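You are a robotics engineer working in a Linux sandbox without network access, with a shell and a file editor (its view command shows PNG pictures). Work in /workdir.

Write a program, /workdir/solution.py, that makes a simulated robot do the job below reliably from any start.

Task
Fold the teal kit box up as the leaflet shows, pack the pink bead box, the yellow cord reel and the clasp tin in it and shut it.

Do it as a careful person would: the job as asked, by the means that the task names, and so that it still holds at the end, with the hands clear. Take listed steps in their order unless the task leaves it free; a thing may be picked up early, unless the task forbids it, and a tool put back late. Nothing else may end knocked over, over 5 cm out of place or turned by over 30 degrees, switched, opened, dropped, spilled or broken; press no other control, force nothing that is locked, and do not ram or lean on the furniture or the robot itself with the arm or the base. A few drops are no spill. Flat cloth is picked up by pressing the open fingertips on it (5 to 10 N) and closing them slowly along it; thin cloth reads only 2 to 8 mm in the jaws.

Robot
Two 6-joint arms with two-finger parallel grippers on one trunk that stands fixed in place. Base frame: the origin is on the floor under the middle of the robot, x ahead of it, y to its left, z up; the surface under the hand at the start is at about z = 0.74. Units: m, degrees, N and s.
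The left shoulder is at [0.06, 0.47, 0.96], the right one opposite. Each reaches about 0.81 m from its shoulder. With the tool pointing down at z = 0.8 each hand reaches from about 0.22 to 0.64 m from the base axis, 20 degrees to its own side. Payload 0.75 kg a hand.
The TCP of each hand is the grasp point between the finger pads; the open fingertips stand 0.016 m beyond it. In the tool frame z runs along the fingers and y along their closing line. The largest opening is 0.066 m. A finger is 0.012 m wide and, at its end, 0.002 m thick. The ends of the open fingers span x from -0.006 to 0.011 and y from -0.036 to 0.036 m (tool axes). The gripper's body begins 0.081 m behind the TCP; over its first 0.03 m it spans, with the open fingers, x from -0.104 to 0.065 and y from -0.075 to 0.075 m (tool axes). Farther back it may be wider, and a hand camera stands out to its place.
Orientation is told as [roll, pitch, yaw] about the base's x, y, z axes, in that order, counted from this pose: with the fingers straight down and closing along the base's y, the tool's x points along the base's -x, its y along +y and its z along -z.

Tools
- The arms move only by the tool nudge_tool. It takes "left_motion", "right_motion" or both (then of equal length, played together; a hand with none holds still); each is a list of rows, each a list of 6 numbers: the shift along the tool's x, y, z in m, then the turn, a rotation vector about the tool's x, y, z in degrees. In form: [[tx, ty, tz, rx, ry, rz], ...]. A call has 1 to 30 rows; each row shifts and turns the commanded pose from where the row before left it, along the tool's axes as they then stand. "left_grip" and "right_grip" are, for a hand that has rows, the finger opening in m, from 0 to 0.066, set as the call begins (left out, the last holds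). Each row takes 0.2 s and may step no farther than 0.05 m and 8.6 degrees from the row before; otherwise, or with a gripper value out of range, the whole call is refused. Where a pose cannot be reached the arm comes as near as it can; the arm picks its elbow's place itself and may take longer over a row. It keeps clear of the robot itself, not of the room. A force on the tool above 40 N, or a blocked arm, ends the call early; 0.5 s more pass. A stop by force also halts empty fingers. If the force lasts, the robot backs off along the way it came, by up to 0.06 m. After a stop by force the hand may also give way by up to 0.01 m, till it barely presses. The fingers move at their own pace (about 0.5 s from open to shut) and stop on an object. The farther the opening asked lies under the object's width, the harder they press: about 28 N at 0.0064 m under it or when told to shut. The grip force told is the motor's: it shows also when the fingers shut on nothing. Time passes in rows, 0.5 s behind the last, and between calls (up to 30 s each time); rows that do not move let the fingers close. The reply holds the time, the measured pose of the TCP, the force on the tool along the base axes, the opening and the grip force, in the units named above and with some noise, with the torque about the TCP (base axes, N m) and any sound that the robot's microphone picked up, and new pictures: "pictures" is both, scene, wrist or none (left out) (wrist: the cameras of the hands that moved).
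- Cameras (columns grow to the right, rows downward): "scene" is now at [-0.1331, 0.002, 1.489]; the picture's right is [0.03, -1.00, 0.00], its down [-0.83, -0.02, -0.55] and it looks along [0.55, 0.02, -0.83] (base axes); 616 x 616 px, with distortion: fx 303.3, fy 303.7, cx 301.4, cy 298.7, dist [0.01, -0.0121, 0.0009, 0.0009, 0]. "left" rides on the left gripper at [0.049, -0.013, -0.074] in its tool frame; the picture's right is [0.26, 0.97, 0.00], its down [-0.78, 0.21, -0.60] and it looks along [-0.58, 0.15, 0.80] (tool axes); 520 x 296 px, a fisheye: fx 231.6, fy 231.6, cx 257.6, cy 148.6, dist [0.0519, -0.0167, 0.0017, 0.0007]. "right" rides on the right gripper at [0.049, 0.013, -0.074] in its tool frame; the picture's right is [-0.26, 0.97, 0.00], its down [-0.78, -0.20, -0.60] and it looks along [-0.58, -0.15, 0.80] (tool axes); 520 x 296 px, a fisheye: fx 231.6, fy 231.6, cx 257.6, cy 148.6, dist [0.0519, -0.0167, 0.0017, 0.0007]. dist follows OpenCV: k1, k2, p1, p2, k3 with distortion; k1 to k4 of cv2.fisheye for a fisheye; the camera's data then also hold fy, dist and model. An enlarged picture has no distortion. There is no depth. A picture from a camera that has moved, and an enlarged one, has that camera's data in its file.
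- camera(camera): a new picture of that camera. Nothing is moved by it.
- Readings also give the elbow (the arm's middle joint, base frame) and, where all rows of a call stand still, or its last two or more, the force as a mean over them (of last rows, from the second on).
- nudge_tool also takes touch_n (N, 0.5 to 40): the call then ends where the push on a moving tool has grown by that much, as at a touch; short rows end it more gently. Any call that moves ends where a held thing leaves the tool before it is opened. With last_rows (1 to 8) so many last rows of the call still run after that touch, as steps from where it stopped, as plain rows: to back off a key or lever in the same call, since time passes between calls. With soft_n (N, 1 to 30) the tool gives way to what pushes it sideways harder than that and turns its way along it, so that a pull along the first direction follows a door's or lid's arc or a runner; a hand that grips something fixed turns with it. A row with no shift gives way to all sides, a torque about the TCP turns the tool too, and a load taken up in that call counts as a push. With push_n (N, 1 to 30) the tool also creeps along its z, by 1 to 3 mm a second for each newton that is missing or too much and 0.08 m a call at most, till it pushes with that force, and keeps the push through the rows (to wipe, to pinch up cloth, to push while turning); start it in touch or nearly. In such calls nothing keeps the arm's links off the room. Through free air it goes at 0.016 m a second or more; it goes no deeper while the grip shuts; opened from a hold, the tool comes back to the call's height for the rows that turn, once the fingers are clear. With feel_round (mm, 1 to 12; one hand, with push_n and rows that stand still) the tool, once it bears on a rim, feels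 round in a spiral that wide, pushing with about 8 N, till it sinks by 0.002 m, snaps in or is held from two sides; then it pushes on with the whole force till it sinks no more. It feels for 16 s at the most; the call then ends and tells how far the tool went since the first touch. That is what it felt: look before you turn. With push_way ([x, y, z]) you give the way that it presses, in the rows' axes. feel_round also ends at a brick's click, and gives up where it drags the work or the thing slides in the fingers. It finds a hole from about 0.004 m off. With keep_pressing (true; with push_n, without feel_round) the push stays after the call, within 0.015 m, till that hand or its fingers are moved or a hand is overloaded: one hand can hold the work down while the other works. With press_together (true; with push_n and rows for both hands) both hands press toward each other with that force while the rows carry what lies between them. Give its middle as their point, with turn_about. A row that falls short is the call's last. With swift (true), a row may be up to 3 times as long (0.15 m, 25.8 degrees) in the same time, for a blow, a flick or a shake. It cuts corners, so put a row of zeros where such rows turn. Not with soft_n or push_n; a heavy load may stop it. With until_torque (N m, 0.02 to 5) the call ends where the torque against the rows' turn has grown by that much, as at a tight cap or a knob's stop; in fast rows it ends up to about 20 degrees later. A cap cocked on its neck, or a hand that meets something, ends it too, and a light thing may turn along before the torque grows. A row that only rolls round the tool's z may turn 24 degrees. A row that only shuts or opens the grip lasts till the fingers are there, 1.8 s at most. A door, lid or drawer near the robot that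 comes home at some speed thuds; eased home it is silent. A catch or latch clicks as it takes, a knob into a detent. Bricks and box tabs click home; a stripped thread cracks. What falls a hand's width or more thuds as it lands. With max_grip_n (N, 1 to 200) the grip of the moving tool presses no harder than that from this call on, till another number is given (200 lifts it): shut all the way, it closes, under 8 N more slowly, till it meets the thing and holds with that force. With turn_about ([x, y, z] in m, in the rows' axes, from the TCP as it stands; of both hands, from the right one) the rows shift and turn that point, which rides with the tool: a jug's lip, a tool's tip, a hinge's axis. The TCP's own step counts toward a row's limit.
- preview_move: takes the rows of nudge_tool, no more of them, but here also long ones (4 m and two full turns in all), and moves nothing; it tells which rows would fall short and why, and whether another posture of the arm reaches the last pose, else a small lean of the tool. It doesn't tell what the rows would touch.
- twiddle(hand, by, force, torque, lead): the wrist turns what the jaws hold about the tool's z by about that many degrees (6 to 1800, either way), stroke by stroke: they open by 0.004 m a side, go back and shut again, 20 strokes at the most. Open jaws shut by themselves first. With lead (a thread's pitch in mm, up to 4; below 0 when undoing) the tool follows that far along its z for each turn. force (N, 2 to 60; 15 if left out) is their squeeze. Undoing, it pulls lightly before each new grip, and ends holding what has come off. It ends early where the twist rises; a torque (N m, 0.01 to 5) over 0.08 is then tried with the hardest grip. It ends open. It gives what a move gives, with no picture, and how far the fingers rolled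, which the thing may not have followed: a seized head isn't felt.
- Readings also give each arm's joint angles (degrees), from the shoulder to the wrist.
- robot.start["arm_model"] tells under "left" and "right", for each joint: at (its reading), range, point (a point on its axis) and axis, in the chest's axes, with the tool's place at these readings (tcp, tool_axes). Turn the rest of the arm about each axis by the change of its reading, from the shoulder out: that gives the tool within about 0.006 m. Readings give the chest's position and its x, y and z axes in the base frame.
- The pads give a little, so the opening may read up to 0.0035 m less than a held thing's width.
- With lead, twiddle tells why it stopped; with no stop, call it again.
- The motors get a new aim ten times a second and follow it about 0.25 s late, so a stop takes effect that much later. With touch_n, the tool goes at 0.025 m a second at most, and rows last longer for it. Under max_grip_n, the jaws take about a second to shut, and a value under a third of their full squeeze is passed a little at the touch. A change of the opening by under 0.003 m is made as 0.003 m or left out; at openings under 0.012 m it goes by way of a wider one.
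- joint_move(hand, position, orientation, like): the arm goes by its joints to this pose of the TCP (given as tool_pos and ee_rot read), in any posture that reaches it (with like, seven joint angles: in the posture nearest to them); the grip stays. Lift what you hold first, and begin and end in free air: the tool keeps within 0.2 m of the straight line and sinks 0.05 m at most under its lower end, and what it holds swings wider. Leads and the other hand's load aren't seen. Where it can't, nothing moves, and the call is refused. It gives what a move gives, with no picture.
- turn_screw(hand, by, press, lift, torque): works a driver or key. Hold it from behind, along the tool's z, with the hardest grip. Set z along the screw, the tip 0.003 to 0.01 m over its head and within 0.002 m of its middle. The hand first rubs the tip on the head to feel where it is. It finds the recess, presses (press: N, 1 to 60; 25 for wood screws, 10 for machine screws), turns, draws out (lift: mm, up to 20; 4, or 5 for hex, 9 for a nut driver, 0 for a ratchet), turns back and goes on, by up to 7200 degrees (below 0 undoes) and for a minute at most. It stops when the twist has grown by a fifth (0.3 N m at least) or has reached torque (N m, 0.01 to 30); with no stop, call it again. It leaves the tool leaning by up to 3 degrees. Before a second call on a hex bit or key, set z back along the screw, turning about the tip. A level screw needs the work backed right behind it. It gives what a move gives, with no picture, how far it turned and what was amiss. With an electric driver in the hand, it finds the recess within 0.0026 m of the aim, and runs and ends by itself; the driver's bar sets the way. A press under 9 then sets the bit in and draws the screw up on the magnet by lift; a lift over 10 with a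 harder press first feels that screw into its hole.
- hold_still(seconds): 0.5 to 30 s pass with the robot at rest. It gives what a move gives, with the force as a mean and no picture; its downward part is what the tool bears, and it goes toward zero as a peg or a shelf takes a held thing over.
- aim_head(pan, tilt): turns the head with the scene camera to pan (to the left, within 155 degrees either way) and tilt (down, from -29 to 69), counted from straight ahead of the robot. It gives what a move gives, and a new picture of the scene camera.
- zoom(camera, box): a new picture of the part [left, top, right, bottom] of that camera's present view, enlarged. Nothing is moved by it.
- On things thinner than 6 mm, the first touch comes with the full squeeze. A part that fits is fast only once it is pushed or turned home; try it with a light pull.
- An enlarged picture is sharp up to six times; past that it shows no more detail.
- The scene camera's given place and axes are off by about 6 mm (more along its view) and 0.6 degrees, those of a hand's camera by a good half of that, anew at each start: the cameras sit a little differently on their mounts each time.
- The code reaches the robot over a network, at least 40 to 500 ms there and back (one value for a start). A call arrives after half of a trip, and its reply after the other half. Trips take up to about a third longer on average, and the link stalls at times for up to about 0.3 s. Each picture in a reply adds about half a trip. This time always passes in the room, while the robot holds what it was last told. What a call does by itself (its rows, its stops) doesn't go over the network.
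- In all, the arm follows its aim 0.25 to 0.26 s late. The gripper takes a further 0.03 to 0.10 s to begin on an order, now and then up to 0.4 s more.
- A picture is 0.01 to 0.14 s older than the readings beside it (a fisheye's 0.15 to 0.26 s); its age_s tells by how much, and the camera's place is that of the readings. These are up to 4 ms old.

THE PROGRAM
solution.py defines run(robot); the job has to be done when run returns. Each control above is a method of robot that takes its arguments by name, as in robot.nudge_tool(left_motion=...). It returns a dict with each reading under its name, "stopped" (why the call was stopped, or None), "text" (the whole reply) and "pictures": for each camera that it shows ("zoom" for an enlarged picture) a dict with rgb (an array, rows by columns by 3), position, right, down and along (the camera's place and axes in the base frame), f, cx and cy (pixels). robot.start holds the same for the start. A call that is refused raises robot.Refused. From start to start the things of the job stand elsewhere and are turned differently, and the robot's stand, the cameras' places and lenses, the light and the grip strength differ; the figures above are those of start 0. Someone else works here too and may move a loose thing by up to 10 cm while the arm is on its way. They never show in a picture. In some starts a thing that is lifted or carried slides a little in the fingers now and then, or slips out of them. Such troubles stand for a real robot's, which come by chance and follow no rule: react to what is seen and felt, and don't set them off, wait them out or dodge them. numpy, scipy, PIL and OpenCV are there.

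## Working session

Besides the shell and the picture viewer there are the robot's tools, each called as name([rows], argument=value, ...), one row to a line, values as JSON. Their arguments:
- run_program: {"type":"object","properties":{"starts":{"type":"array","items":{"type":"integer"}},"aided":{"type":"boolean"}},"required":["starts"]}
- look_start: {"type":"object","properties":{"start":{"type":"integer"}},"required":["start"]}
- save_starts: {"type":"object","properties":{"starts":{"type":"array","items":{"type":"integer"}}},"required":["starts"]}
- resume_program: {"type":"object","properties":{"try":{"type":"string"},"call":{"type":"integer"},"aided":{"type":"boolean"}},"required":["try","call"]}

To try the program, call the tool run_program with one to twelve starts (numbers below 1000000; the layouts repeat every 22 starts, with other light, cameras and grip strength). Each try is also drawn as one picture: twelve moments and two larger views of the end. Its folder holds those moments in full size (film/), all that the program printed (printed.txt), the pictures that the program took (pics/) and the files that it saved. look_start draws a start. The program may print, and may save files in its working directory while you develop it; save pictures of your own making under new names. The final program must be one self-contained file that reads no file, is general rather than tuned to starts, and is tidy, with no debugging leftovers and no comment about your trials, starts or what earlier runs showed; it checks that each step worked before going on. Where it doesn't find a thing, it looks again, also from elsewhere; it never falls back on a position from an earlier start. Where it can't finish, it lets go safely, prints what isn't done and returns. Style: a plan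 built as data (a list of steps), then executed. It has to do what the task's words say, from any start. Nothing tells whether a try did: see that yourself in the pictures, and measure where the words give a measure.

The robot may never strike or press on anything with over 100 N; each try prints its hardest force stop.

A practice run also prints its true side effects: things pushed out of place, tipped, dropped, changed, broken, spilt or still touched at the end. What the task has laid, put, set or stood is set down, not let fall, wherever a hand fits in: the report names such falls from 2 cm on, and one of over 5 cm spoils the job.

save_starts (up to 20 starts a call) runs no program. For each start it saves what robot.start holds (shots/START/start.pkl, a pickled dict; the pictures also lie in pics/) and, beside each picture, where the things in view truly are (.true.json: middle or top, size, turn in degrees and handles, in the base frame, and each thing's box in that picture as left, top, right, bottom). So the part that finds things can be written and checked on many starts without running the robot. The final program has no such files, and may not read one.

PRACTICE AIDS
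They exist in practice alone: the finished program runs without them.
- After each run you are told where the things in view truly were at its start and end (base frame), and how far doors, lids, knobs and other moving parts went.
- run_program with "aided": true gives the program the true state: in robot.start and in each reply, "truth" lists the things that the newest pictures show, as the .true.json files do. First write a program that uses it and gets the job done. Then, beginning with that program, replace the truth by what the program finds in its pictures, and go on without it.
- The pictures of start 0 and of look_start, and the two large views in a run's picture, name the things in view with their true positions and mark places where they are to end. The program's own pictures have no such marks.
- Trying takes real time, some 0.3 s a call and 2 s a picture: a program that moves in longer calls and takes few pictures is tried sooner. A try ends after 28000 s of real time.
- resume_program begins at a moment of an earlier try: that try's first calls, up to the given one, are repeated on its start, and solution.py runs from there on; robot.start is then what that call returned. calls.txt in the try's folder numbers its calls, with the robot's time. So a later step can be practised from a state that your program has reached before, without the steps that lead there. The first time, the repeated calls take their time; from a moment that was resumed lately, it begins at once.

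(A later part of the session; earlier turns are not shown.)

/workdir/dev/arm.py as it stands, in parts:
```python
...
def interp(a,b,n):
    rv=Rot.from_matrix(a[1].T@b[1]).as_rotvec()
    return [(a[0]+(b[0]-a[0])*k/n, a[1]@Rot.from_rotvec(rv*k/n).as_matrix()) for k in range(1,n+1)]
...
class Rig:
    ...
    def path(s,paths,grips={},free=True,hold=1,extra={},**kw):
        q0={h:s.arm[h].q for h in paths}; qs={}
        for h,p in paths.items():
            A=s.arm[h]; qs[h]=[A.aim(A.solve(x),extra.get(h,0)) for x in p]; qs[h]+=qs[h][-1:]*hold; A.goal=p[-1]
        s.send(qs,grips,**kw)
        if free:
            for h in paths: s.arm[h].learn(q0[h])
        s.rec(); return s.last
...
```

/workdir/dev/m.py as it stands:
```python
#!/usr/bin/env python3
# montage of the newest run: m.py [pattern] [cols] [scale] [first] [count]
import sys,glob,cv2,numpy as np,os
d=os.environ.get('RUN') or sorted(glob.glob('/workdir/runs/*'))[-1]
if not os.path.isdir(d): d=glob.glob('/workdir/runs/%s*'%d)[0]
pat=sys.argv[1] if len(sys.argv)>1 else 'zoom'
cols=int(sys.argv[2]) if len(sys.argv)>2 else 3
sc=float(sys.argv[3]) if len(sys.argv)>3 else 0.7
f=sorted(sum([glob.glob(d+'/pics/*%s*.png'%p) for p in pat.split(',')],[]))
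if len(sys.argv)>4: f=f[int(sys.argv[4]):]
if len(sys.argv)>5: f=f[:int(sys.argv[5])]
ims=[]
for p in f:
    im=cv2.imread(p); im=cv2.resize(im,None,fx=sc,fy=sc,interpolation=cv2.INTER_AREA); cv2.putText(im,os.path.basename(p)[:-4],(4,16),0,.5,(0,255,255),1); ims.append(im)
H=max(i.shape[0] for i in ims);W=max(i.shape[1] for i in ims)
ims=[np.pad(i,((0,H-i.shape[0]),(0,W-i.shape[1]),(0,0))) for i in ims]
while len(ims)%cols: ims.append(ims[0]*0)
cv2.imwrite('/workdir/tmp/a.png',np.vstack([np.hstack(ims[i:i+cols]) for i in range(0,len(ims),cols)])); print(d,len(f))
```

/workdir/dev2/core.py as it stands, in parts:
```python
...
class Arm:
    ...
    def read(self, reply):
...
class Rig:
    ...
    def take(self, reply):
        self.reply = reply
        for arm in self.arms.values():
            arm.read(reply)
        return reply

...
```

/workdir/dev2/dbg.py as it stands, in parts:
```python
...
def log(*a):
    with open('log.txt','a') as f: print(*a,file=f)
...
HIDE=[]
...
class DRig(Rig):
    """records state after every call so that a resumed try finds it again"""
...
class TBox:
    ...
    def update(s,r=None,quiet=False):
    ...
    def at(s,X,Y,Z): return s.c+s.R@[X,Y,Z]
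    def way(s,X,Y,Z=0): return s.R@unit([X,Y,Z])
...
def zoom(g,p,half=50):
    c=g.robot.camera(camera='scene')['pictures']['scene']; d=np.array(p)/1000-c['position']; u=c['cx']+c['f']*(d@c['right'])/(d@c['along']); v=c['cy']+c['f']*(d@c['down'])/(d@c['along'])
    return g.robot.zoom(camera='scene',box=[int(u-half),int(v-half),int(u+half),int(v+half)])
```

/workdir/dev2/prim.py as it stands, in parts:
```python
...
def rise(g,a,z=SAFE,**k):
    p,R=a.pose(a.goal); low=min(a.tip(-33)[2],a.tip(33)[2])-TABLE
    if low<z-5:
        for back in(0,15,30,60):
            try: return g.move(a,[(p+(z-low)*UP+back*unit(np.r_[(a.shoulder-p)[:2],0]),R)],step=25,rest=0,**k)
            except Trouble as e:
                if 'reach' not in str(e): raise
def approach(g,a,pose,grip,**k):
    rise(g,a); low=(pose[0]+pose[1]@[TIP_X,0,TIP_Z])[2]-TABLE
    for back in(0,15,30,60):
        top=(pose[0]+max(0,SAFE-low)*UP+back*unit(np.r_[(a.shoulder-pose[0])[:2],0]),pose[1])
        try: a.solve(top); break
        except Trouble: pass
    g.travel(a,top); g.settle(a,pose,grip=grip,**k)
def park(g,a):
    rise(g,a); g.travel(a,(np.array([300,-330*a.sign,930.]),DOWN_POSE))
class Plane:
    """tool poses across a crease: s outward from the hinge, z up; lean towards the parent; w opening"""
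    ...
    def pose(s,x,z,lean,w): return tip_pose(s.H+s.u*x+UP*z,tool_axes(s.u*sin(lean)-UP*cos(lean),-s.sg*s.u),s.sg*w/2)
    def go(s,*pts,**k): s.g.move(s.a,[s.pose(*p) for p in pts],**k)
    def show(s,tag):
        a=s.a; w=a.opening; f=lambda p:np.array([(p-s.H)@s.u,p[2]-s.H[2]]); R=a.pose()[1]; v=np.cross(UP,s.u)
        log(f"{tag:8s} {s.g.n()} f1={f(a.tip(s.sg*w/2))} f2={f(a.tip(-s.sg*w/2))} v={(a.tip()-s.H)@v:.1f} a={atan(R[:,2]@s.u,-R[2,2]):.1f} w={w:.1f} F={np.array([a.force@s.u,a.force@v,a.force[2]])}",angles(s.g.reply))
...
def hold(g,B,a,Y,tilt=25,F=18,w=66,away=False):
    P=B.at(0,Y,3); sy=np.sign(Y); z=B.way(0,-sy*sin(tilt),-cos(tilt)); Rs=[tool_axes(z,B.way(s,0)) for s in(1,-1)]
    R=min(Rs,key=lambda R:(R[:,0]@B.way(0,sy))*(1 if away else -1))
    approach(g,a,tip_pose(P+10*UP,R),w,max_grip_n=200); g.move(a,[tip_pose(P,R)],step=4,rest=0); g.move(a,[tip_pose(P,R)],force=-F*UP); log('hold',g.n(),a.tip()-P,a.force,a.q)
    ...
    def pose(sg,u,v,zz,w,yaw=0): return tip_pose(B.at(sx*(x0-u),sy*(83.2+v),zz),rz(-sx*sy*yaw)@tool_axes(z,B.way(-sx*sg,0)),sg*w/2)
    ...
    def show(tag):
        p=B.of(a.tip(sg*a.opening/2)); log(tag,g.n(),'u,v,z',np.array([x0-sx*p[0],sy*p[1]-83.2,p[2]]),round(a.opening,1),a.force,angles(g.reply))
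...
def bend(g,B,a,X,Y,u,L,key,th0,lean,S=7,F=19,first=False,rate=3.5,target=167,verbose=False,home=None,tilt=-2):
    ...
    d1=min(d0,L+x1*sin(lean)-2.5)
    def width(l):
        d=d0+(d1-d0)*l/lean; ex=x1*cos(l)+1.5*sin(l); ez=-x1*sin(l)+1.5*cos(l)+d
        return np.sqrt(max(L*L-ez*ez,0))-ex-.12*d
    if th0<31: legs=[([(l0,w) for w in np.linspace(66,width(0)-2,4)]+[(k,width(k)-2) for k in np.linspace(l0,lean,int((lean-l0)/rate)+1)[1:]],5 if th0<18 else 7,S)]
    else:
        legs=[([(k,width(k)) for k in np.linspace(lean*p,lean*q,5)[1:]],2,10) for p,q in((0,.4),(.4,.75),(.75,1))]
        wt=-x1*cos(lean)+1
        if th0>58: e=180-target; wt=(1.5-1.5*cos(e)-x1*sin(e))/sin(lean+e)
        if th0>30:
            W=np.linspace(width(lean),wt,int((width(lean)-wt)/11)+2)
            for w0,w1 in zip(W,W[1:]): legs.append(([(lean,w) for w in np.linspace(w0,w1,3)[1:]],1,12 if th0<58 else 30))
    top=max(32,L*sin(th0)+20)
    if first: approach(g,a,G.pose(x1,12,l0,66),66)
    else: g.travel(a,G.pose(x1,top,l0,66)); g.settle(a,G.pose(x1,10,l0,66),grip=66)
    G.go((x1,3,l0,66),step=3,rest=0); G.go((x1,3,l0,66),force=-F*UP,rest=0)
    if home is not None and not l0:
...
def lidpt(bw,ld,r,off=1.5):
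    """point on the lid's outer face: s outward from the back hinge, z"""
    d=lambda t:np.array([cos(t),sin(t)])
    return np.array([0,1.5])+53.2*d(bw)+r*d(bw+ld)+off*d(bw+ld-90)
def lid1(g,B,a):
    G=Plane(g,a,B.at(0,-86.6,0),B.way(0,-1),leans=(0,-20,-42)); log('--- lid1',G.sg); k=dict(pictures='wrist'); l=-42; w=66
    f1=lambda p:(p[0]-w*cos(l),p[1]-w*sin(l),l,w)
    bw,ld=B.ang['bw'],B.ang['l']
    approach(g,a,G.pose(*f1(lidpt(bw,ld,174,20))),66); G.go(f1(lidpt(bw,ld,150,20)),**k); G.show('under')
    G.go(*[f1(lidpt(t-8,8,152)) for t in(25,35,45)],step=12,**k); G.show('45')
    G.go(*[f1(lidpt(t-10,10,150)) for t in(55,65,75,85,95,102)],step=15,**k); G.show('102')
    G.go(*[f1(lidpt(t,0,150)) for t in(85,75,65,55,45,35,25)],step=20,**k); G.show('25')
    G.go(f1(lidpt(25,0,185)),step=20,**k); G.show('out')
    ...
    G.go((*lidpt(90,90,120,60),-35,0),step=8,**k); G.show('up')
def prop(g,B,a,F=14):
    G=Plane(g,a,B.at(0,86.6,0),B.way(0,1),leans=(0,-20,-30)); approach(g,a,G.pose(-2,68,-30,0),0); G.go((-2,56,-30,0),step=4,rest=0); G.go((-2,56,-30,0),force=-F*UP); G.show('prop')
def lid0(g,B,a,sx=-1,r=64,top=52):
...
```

```bash
cd /workdir; grep -n "OUTLINE\|SLOTS\|HALF" dev/vis.py | head; sed -n 1,60p dev/vis.py | cut -c1-260; python3 - <<'E'
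s=open('/workdir/dev2/prim.py').read()
a=s.index("def lid1("); b=s.index("def prop(")
s=s[:a]+'''def under(g,B,a,bw,ld,l=-48):
    G=Plane(g,a,B.at(0,-86.6,0),B.way(0,-1),leans=(0,-20,-48)); log('--- lid',G.sg); k=dict(pictures='wrist')
    approach(g,a,G.pose(*lidpt(bw,ld,188,22),l,0),0,max_grip_n=200); G.go((*lidpt(bw,ld,152,22),l,0),**k); G.show('under')
    G.go(*[(*lidpt(t-8,8,np.interp(t,[20,70,102],[151,146,122])),l,0) for t in np.linspace(bw+ld+6,100,9)],step=15,**k); G.show('100')
    return G
def lid1(g,B,a,bw,ld,l=-48):
    G=under(g,B,a,bw,ld); k=dict(pictures='wrist')
    G.go(*[(*lidpt(t,0,np.interp(t,[20,70,102],[151,146,122])),l,0) for t in(85,75,65,55,45,35,22)],step=20,**k); G.show('22')
    G.go((*lidpt(22,0,190),l,0),step=20,**k); G.show('out')
def lid2(g,B,a,bw,ld,l=-48):
    G=under(g,B,a,bw,ld); k=dict(pictures='wrist')
    for b,t in((89,30),(88,50),(86,66),(85,76),(86,82),(88,87),(90,91)):
        G.go((*lidpt(b,t,120),np.interp(t,[20,70],[l,-35]),0),step=8,force=-UP*(2 if t<90 else 12)*(t>60),**k); G.show('ld%d'%t)
    G.go((*lidpt(90,90,120,60),-35,0),step=8,**k); G.show('up')
'''+s[b:]
s=s.replace("if th0>58: e=180-target; wt=(1.5-1.5*cos(e)-x1*sin(e))/sin(lean+e)","if th0>58: e=180-target; wt=(1.5-1.5*cos(e)-x1*sin(e))/sin(lean+e)-3*(target>170)")
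open('/workdir/dev2/prim.py','w').write(s)
E
cat > solution.py <<'E'
import sys; sys.path.insert(0,'/workdir/dev2')
from prim import *
@guard
def run(robot):
    g=DRig(robot); B=TBox(g); a=g.R; HIDE.extend(['ear','side','wall top','inner','front','wing'])
    bend(g,B,a,0,-303,(0,-1),45,'lf',98,38,first=True,rate=4.7,F=17,target=172,home=np.array([392,85.])); rise(g,a); B.update()
    hold(g,B,g.L,10); B.update(); lid0(g,B,a); lid1(g,B,a,11,-1.5); rise(g,g.L); B.update(); zoom(g,B.at(0,-100,60),90)
    prop(g,B,g.L); lid2(g,B,a,39,-1); park(g,a); park(g,g.L); B.update(); zoom(g,B.at(0,0,30),70)
E
```

```text
5:HALF=[(0,197.2),(31,197.2),(32.5,200.4),(61.5,200.4),(63,197.2),(81,197.2),(84,146.3),(84,139.5),(87.3,139.5),(89.5,139.5),(89.5,142.7),(126.5,142.7),(137.6,123.5),(137.6,83.2),(139.8,83.2),
7:OUTLINE=np.array(HALF[1:-1]+[(-x,y) for x,y in HALF[-2:0:-1]])/1000
8:SLOTS=[np.array([(s*29.5,78),(s*66,78),(s*66,82.6),(s*29.5,82.6)])/1000 for s in(1,-1)]
12:    cv2.fillPoly(m,[np.round(((OUTLINE-ORG)/RES*2)*16).astype('i4')],1,shift=4)
13:    for s in SLOTS: cv2.fillPoly(m,[np.round(((s-ORG)/RES*2)*16).astype('i4')],0,shift=4)
from lib import *
from scipy.optimize import least_squares
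from scipy import ndimage
TABLE=0.74; TH=0.003
HALF=[(0,197.2),(31,197.2),(32.5,200.4),(61.5,200.4),(63,197.2),(81,197.2),(84,146.3),(84,139.5),(87.3,139.5),(89.5,139.5),(89.5,142.7),(126.5,142.7),(137.6,123.5),(137.6,83.2),(139.8,83.2),
(139.8,-83.2),(137.6,-83.2),(137.6,-123.5),(126.5,-142.7),(89.5,-142.7),(87.3,-139.8),(82,-139.8),(82,-145.6),(89.5,-147.2),(96.5,-151.3),(108,-163.5),(116.5,-176.5),(126.4,-194),(126.4,-278),(82,-296.4),(82,-303),(77.5,-303),(65,-348),(0,-348)]
OUTLINE=np.array(HALF[1:-1]+[(-x,y) for x,y in HALF[-2:0:-1]])/1000
SLOTS=[np.array([(s*29.5,78),(s*66,78),(s*66,82.6),(s*29.5,82.6)])/1000 for s in(1,-1)]
RES=0.0005; ORG=np.array([-0.25,-0.45])
def _sdf():
    m=np.zeros((1500*2,1000*2),'u1')
    cv2.fillPoly(m,[np.round(((OUTLINE-ORG)/RES*2)*16).astype('i4')],1,shift=4)
    for s in SLOTS: cv2.fillPoly(m,[np.round(((s-ORG)/RES*2)*16).astype('i4')],0,shift=4)
    d=cv2.distanceTransform(1-m,cv2.DIST_L2,0)-cv2.distanceTransform(m,cv2.DIST_L2,0)
    return cv2.GaussianBlur(d,(0,0),1.5)[::2,::2]*RES/2+RES/4
SDF=_sdf()
def sdf(xy): return ndimage.map_coordinates(SDF,[(xy[:,1]-ORG[1])/RES,(xy[:,0]-ORG[0])/RES],order=1,mode='nearest')
def camR(c): return np.column_stack([c['right'],c['down'],c['along']])
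def rays(c,uv):
    uv=np.asarray(uv,float).reshape(-1,2); K=np.array([[c['f'],0,c['cx']],[0,c.get('fy',c['f']),c['cy']],[0,0,1]])
    n=(uv-K[:2,2])/[K[0,0],K[1,1]]
    if c.get('model')=='fisheye':
        td=np.maximum(np.linalg.norm(n,axis=1),1e-9); t=td.copy(); k=c['dist']
        for _ in range(8): t=td/(1+k[0]*t**2+k[1]*t**4+k[2]*t**6+k[3]*t**8)
        return np.column_stack([n*(np.sin(t)/td)[:,None],np.cos(t)])
    if c.get('model')=='radial': n=cv2.undistortPoints(uv[:,None],K,np.array(c['dist']))[:,0]
    d=np.column_stack([n,np.ones(len(n))]); return d/np.linalg.norm(d,axis=1)[:,None]
def proj(c,P,pose=None):
    p,R=pose or (c['position'],camR(c)); Q=(np.asarray(P,float).reshape(-1,3)-p)@R
    if c.get('model')=='fisheye':
        r=np.maximum(np.hypot(Q[:,0],Q[:,1]),1e-9); t=np.arctan2(r,Q[:,2]); k=c['dist']
        n=Q[:,:2]*(t*(1+k[0]*t**2+k[1]*t**4+k[2]*t**6+k[3]*t**8)/r)[:,None]
    else:
        n=Q[:,:2]/Q[:,2:]
        if c.get('model')=='radial':
            k=c['dist']; r2=(n**2).sum(1); x,y=n.T; g=1+k[0]*r2+k[1]*r2**2+k[4]*r2**3
            n=np.column_stack([x*g+2*k[2]*x*y+k[3]*(r2+2*x*x),y*g+k[2]*(r2+2*y*y)+2*k[3]*x*y])
    return n*[c['f'],c.get('fy',c['f'])]+[c['cx'],c['cy']]
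def tealness(rgb):
    f=cv2.GaussianBlur(rgb.astype('f4'),(0,0),0.8); r,g,b=f[...,0],f[...,1],f[...,2]
    return (np.minimum(g,b)-r)/(np.maximum(g,b)+25)
def contour(rgb,gap=3):
    """sub-pixel points where teal card meets a brighter ground, with outward normals"""
    t=tealness(rgb); red=cv2.GaussianBlur(rgb[...,0].astype('f4'),(0,0),0.8)
    gx=cv2.Sobel(red,cv2.CV_32F,1,0)/8; gy=cv2.Sobel(red,cv2.CV_32F,0,1)/8; g=np.hypot(gx,gy)
    v,u=np.nonzero(g>5); n=np.column_stack([gx[v,u],gy[v,u]])/g[v,u][:,None]; p=np.column_stack([u,v]).astype(float)
    at=lambda im,d: ndimage.map_coordinates(im,(p+d*n).T[::-1],order=1,mode='nearest')
    a,b,c=at(g,-1),g[v,u],at(g,1)
    ok=(b>=a)&(b>c)&(np.maximum(at(t,-gap),at(t,-2*gap))>0.22)&(at(t,gap)<0.12)&(at(red,gap)>at(red,-gap)+35)&(at(red,gap)>70)
    p=p+n*(0.5*(a-c)/np.minimum(a-2*b+c,-1e-6))[:,None]
    return p[ok],n[ok]
def on_plane(p,d,z):
    s=(z-p[2])/np.minimum(d[:,2],-0.05); return p+d*s[:,None],s
def blank_res(pose,D,Dn,box):
    """distance of contour rays from the outline as an angle; box=(x,y,heading of front)"""
    p,R=pose; d=D@R.T; a=box[2]; M=np.array([[np.sin(a),np.cos(a)],[-np.cos(a),np.sin(a)]])
    P,s=on_plane(p,d,TABLE+TH); Q,_=on_plane(p,d,TABLE)
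    e=np.minimum(sdf((P[:,:2]-box[:2])@M),sdf((Q[:,:2]-box[:2])@M))
    return e/s
def perturb(pose,x): return pose[0]+x[:3],Rot.from_rotvec(x[3:6]).as_matrix()@pose[1]
```

resume_program(try="051_start8", call=698, aided=true)

```text
start 8: the program ran to its end; ended at 1435 s after 76 calls; force stops 0; side effects: none; picture: runs/055_start8/film.png
truly, at the start (base frame, m): teal kit box middle [0.446, 0.062, 0.741], turned 180.0 degrees; pink bead box middle [0.488, 0.357, 0.75], turned -105.0 degrees; teal kit box inside top [0.446, 0.06, 0.743], turned 180.0 degrees; yellow cord reel middle [0.666, 0.228, 0.75], turned 134.0 degrees; clasp tin middle [0.611, -0.292, 0.749], turned 34.0 degrees; teal kit box right lid wing middle [0.344, -0.163, 0.741], turned to 0.0 degrees (shut 90.0, open 0.0); teal kit box right back ear middle [0.333, -0.051, 0.741], turned to 0.0 degrees (shut 90.0, open 0.0); teal kit box lid middle [0.446, -0.16, 0.741], turned to 0.0 degrees (shut 90.0, open 0.0); teal kit box back wall middle [0.446, -0.052, 0.741], turned to -0.0 degrees (shut 90.0, open 0.0); teal kit box right front ear middle [0.333, 0.174, 0.741], turned to -0.0 degrees (shut 90.0, open 0.0); teal kit box wall top middle [0.446, 0.205, 0.741], turned to -0.0 degrees (shut 90.0, open 0.0); teal kit box inner wall middle [0.446, 0.234, 0.741], turned to -0.0 degrees (shut 90.0, open 0.0); teal kit box front wall middle [0.446, 0.175, 0.741], turned to -0.0 degrees (shut 90.0, open 0.0); teal kit box lid flap middle [0.446, -0.263, 0.741], turned to 0.0 degrees (shut 90.0, open 0.0); teal kit box right side middle [0.333, 0.062, 0.741], turned to -0.0 degrees (shut 90.0, open 0.0); teal kit box left lid wing middle [0.549, -0.163, 0.741],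 turned to 0.0 degrees (shut 90.0, open 0.0)
truly, at the end (base frame, m): teal kit box middle [0.396, 0.105, 0.741], turned 177.0 degrees; pink bead box middle [0.488, 0.357, 0.75], turned -105.0 degrees; teal kit box inside top [0.395, 0.103, 0.743], turned 177.0 degrees; yellow cord reel middle [0.666, 0.228, 0.75], turned 134.0 degrees; clasp tin middle [0.611, -0.292, 0.749], turned 34.0 degrees; teal kit box wall top middle [0.4, 0.188, 0.795], turned to 83.0 degrees (shut 90.0, open 0.0); teal kit box front wall middle [0.401, 0.191, 0.768], turned to 89.5 degrees (shut 90.0, open 0.0); teal kit box inner wall middle [0.4, 0.184, 0.769], turned to 96.2 degrees (shut 90.0, open 0.0); teal kit box right side middle [0.309, 0.11, 0.768], turned to 89.8 degrees (shut 90.0, open 0.0); teal kit box lid flap middle [0.392, 0.038, 0.935], turned to 98.0 degrees (shut 90.0, open 0.0); teal kit box right lid wing middle [0.308, 0.026, 0.862], turned to 88.2 degrees (shut 90.0, open 0.0); teal kit box left side middle [0.482, 0.1, 0.768], turned to 89.5 degrees (shut 90.0, open 0.0); teal kit box lid middle [0.39, 0.001, 0.862], turned to 51.1 degrees (shut 90.0, open 0.0); teal kit box right back ear middle [0.334, 0.024, 0.768], turned to 87.5 degrees (shut 90.0, open 0.0); teal kit box left lid wing middle [0.473, 0.017, 0.862], turned to 88.7 degrees (shut 90.0, open 0.0); teal kit box back wall middle [0.39, 0.001, 0.762], turned to 50.4 degrees (shut 90.0, open 0.0)
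truly, parts that move: teal kit box right lid wing turns from 90 (shut) to 0 (open) degrees: 0 at the start, 0 to 90.3 on the way, 88.2 at the end; teal kit box right back ear turns from 90 (shut) to 0 (open) degrees: 0 at the start, 0 to 89.6 on the way, 87.5 at the end; teal kit box lid turns from 90 (shut) to 0 (open) degrees: 0 at the start, -3.2 to 92 on the way, 51.1 at the end; teal kit box back wall turns from 90 (shut) to 0 (open) degrees: -0 at the start, -0.4 to 90.5 on the way, 50.4 at the end; teal kit box right front ear turns from 90 (shut) to 0 (open) degrees: -0 at the start, -0 to 90.1 on the way, 89.8 at the end; teal kit box wall top turns from 90 (shut) to 0 (open) degrees: -0 at the start, -0 to 83 on the way, 83 at the end; teal kit box inner wall turns from 90 (shut) to 0 (open) degrees: -0 at the start, -0 to 96.3 on the way, 96.2 at the end; teal kit box front wall turns from 90 (shut) to 0 (open) degrees: -0 at the start, -0 to 90.5 on the way, 89.5 at the end
```

```bash
cd /workdir; dev/l | cut -c1-200 | grep -v "^t[135]\|^back\|^open\|^{"; python3 dev/m.py zoom 2 0.8
```

```text
resumed /workdir/runs/054_start8/st.pkl
box #2 [394.1  94. ] -3.8 7 fw=89.5 iw=96.3 llw=88.8 ls=89.1 lf=98.3 rbe=86.4 rlw=87.9 rs=89.9 wt=82.9
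lf    #14 th0=98 x1=-45 lean 38: th=163 w=10.4 (plan 5.7) f1=-42.5 N=20 S=24 20/-5 11/-7 10/-10 10/-12 10/-13 9/-13 10/-14 12/-14 -2/-13 rest=98
box #24 [395.6  97.1] -4.4 6 lf=98.3
hold #29 [ 2.3  0.3 -0.4] [ 2.4 -4.6 12.9] [ 38.3  38.3  97.5  37.6  36.2 -84.9]
box #30 [395.6  97.6] -4.4 7 lf=98.3
--- lid0
grip #33 [ -83.1 -204.    26. ] 2.3 [0.3 1.4 2.6] lf=98.2
up #39 [ -81.7 -187.5  117.5] 26.3 [ 0.2  0.2 -1.8] bw=11.1 lf=98.2
--- lid 1
under    #44 f1=[205.4  15.2] f2=[205.4  15.2] v=-0.0 a=-48.1 w=0.0 F=[ 1.5 -1.7  2.9] lf=98.2
100      #45 f1=[-21.4 178.1] f2=[-21.4 178.1] v=1.5 a=-47.9 w=0.0 F=[ 4.5 -2.2  0.1] bw=89.9 l=10.2 lf=98.2
22       #46 f1=[188.1  78.2] f2=[188.1  78.2] v=1.2 a=-48.4 w=0.0 F=[-0.8  1.1  1.9] bw=33 lf=98.2
out      #47 f1=[225.5  91.7] f2=[225.5  91.7] v=1.4 a=-48.1 w=0.0 F=[-1.5  3.6 -1.9] bw=33 lf=98.2
box #49 [394.1 100.4] -4.4 4 lf=98.2
prop     #57 f1=[ 1.1 52.7] f2=[ 1.1 52.7] v=2.1 a=-29.5 w=0.0 F=[-1.  -3.4 14.5] lf=98.2
--- lid 1
under    #61 f1=[180.7 112.5] f2=[180.7 112.5] v=2.6 a=-47.7 w=0.0 F=[14.7 -4.4  8.5] lf=98.2
100      #62 f1=[-21.1 176.3] f2=[-21.1 176.3] v=-0.4 a=-47.9 w=0.0 F=[ 3.5 -2.6  0.4] bw=70.3 l=35.8 lf=98.2
ld30     #63 f1=[-55.3 160.8] f2=[-55.3 160.8] v=0.2 a=-45.3 w=0.0 F=[ 5.  -2.4  0.8] bw=78.9 l=41.3 lf=98.2
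ld50     #64 f1=[-86.2 137.7] f2=[-86.2 137.7] v=0.4 a=-40.5 w=0.0 F=[ 5.3 -3.5  1.2] bw=88.4 l=47.1 lf=98.2
ld66     #65 f1=[-99.7 111.4] f2=[-99.7 111.4] v=0.1 a=-35.7 w=0.0 F=[ 7.3 -2.9  0.5] bw=90.5 l=59.2 lf=98.2
ld76     #66 f1=[-106.3   94.1] f2=[-106.3   94.1] v=-0.2 a=-34.8 w=0.0 F=[ 6.3 -3.8  1.7] bw=90.5 l=69.2 lf=98.2
ld82     #67 f1=[-111.1   80. ] f2=[-111.1   80. ] v=0.2 a=-34.7 w=0.0 F=[ 5.5 -2.2  2.1] bw=90.5 l=77.1 lf=98.2
ld87     #68 f1=[-114.3   64.3] f2=[-114.3   64.3] v=0.4 a=-34.5 w=0.0 F=[ 6.6 -4.3  2.1] bw=90.5 l=85.6 lf=98.1
ld91     #69 f1=[-114.1   51.8] f2=[-114.1   51.8] v=-0.4 a=-33.6 w=0.0 F=[13.4 -4.8 10.7] bw=90.5 l=92 lf=98.4
up       #70 f1=[-119.9  113.9] f2=[-119.9  113.9] v=-0.3 a=-34.7 w=0.0 F=[ 0.6  0.  -1.7] bw=84.8 l=69.5 lf=98.1
box #75 [395.6 104.8] -3.1 5 bw=50.4 l=51.1 lf=98
/workdir/runs/055_start8 2
```

```bash
cd /workdir; cat > solution.py <<'E'
import sys; sys.path.insert(0,'/workdir/dev2')
from prim import *
@guard
def run(robot):
    g=DRig(robot); B=TBox(g); a=g.R; HIDE.extend(['ear','side','wall top','inner','front'])
    G=Plane(g,a,B.at(0,-86.6,0),B.way(0,-1),leans=(0,-20,-48)); k=dict(pictures='both')
    G.go((*lidpt(90,90,120),-35,0),force=-27*UP,**k); G.show('hard')
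    g.take(robot.hold_still(seconds=10)); zoom(g,B.at(0,0,50),70)
    for F in(15,6): G.go((*lidpt(90,90,120),-35,0),force=-F*UP,**k); G.show('F%d'%F)
    for h in(0,4,10,20,35): G.go((*lidpt(90,90,118,1.5+h),-35,0),rest=4,**k); G.show('up%d'%h)
E
```

```text
(no output)
```

resume_program(try="055_start8", call=766, aided=true)

```text
start 8: the program ran to its end; ended at 1453 s after 12 calls; force stops 0; side effects: kb box roll is still touched; kb box lid is still touched; picture: runs/056_start8/film.png
truly, at the start (base frame, m): teal kit box middle [0.446, 0.062, 0.741], turned 180.0 degrees; pink bead box middle [0.488, 0.357, 0.75], turned -105.0 degrees; teal kit box inside top [0.446, 0.06, 0.743], turned 180.0 degrees; yellow cord reel middle [0.666, 0.228, 0.75], turned 134.0 degrees; clasp tin middle [0.611, -0.292, 0.749], turned 34.0 degrees; teal kit box right lid wing middle [0.344, -0.163, 0.741], turned to 0.0 degrees (shut 90.0, open 0.0); teal kit box right back ear middle [0.333, -0.051, 0.741], turned to 0.0 degrees (shut 90.0, open 0.0); teal kit box lid middle [0.446, -0.16, 0.741], turned to 0.0 degrees (shut 90.0, open 0.0); teal kit box back wall middle [0.446, -0.052, 0.741], turned to -0.0 degrees (shut 90.0, open 0.0); teal kit box right front ear middle [0.333, 0.174, 0.741], turned to -0.0 degrees (shut 90.0, open 0.0); teal kit box wall top middle [0.446, 0.205, 0.741], turned to -0.0 degrees (shut 90.0, open 0.0); teal kit box inner wall middle [0.446, 0.234, 0.741], turned to -0.0 degrees (shut 90.0, open 0.0); teal kit box front wall middle [0.446, 0.175, 0.741], turned to -0.0 degrees (shut 90.0, open 0.0); teal kit box lid flap middle [0.446, -0.263, 0.741], turned to 0.0 degrees (shut 90.0, open 0.0); teal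 kit box right side middle [0.333, 0.062, 0.741], turned to -0.0 degrees (shut 90.0, open 0.0); teal kit box left lid wing middle [0.549, -0.163, 0.741], turned to 0.0 degrees (shut 90.0, open 0.0)
truly, at the end (base frame, m): teal kit box middle [0.397, 0.105, 0.741], turned 177.0 degrees; pink bead box middle [0.488, 0.357, 0.75], turned -105.0 degrees; teal kit box inside top [0.397, 0.104, 0.743], turned 177.0 degrees; yellow cord reel middle [0.666, 0.228, 0.75], turned 134.0 degrees; clasp tin middle [0.611, -0.292, 0.749], turned 34.0 degrees; teal kit box wall top middle [0.402, 0.188, 0.795], turned to 83.0 degrees (shut 90.0, open 0.0); teal kit box lid flap middle [0.401, 0.174, 0.82], turned to 98.0 degrees (shut 90.0, open 0.0); teal kit box lid middle [0.396, 0.093, 0.818], turned to 77.0 degrees (shut 90.0, open 0.0); teal kit box front wall middle [0.402, 0.192, 0.768], turned to 90.5 degrees (shut 90.0, open 0.0); teal kit box inner wall middle [0.402, 0.185, 0.769], turned to 96.2 degrees (shut 90.0, open 0.0); teal kit box left lid wing middle [0.479, 0.098, 0.799], turned to 88.7 degrees (shut 90.0, open 0.0); teal kit box right lid wing middle [0.314, 0.107, 0.799], turned to 88.2 degrees (shut 90.0, open 0.0); teal kit box left side middle [0.484, 0.101, 0.768], turned to 89.5 degrees (shut 90.0, open 0.0); teal kit box right side middle [0.311, 0.11, 0.768], turned to 89.7 degrees (shut 90.0, open 0.0); teal kit box back wall middle [0.392, 0.017, 0.768], turned to 86.1 degrees (shut 90.0, open 0.0); teal kit box left back ear middle [0.45, 0.019, 0.768], turned to 89.4 degrees (shut 90.0, open 0.0)
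truly, parts that move: teal kit box right lid wing turns from 90 (shut) to 0 (open) degrees: 0 at the start, 0 to 90.3 on the way, 88.2 at the end; teal kit box right back ear turns from 90 (shut) to 0 (open) degrees: 0 at the start, 0 to 87.5 on the way, 87.4 at the end; teal kit box lid turns from 90 (shut) to 0 (open) degrees: 0 at the start, -3.2 to 92.2 on the way, 77 at the end; teal kit box back wall turns from 90 (shut) to 0 (open) degrees: -0 at the start, -0.4 to 90.6 on the way, 86.1 at the end; teal kit box right front ear turns from 90 (shut) to 0 (open) degrees: -0 at the start, -0 to 90 on the way, 90 at the end; teal kit box wall top turns from 90 (shut) to 0 (open) degrees: -0 at the start, -0 to 83 on the way, 83 at the end; teal kit box inner wall turns from 90 (shut) to 0 (open) degrees: -0 at the start, -0 to 96.3 on the way, 96.2 at the end; teal kit box front wall turns from 90 (shut) to 0 (open) degrees: -0 at the start, -0 to 90.5 on the way, 90.5 at the end
```

```bash
cd /workdir; dev/l | cut -c1-200; python3 dev/m.py zoom 2 1; ls tmp/*.png | head -50
```

```text
resumed /workdir/runs/055_start8/st.pkl
box #2 [396.4 104.6] -3.6 5 bw=90.5 fw=90.3 iw=96.2 llw=88.7 ls=89.5 l=92 lf=98.5 rfe=89.8 rlw=88.2 rs=89.8 wt=82.9
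hard     #3 f1=[-110.7   51.4] f2=[-110.7   51.4] v=-1.6 a=-32.5 w=0.0 F=[17.6 -9.  29.9] bw=90.6 llw=88.7 l=92 lf=98.8 rlw=88.2
F15      #7 f1=[-111.8   51. ] f2=[-111.8   51. ] v=-0.8 a=-32.7 w=0.0 F=[13.2 -6.6 15.6] bw=90.6 llw=88.7 l=92.2 lf=102.8 rlw=88.2
F6       #8 f1=[-115.5   51.6] f2=[-115.5   51.6] v=0.3 a=-33.7 w=0.0 F=[ 2.9 -1.1  3.1] bw=90.5 llw=88.7 l=92.2 lf=101.5 rlw=88.2
up0      #9 f1=[-117.7   57.8] f2=[-117.7   57.8] v=1.5 a=-35.0 w=0.0 F=[-7.6  4.7 -1.5] bw=90.2 llw=88.7 l=89.3 lf=98.1 rlw=88.2
up4      #10 f1=[-117.7   63.6] f2=[-117.7   63.6] v=1.2 a=-35.0 w=0.0 F=[-4.2  2.  -1.2] bw=89.2 llw=88.7 l=87.6 lf=98.1 rlw=88.2
up10     #11 f1=[-117.6   67.2] f2=[-117.6   67.2] v=1.6 a=-34.9 w=0.0 F=[ 1.3 -0.7 -1.7] bw=89 llw=88.7 l=86 lf=98.1 rlw=88.2
up20     #12 f1=[-118.3   79.2] f2=[-118.3   79.2] v=2.0 a=-35.3 w=0.0 F=[-3.1  1.4 -2.2] bw=86.7 llw=88.7 l=82.5 lf=98 rlw=88.2
up35     #13 f1=[-116.4   92.1] f2=[-116.4   92.1] v=2.9 a=-34.8 w=0.0 F=[ 0.8 -0.  -2.4] bw=86.1 llw=88.7 l=77.2 lf=98 rlw=88.2
/workdir/runs/056_start8 1
tmp/a.png
tmp/b.png
tmp/ov0.png
tmp/ov1.png
```

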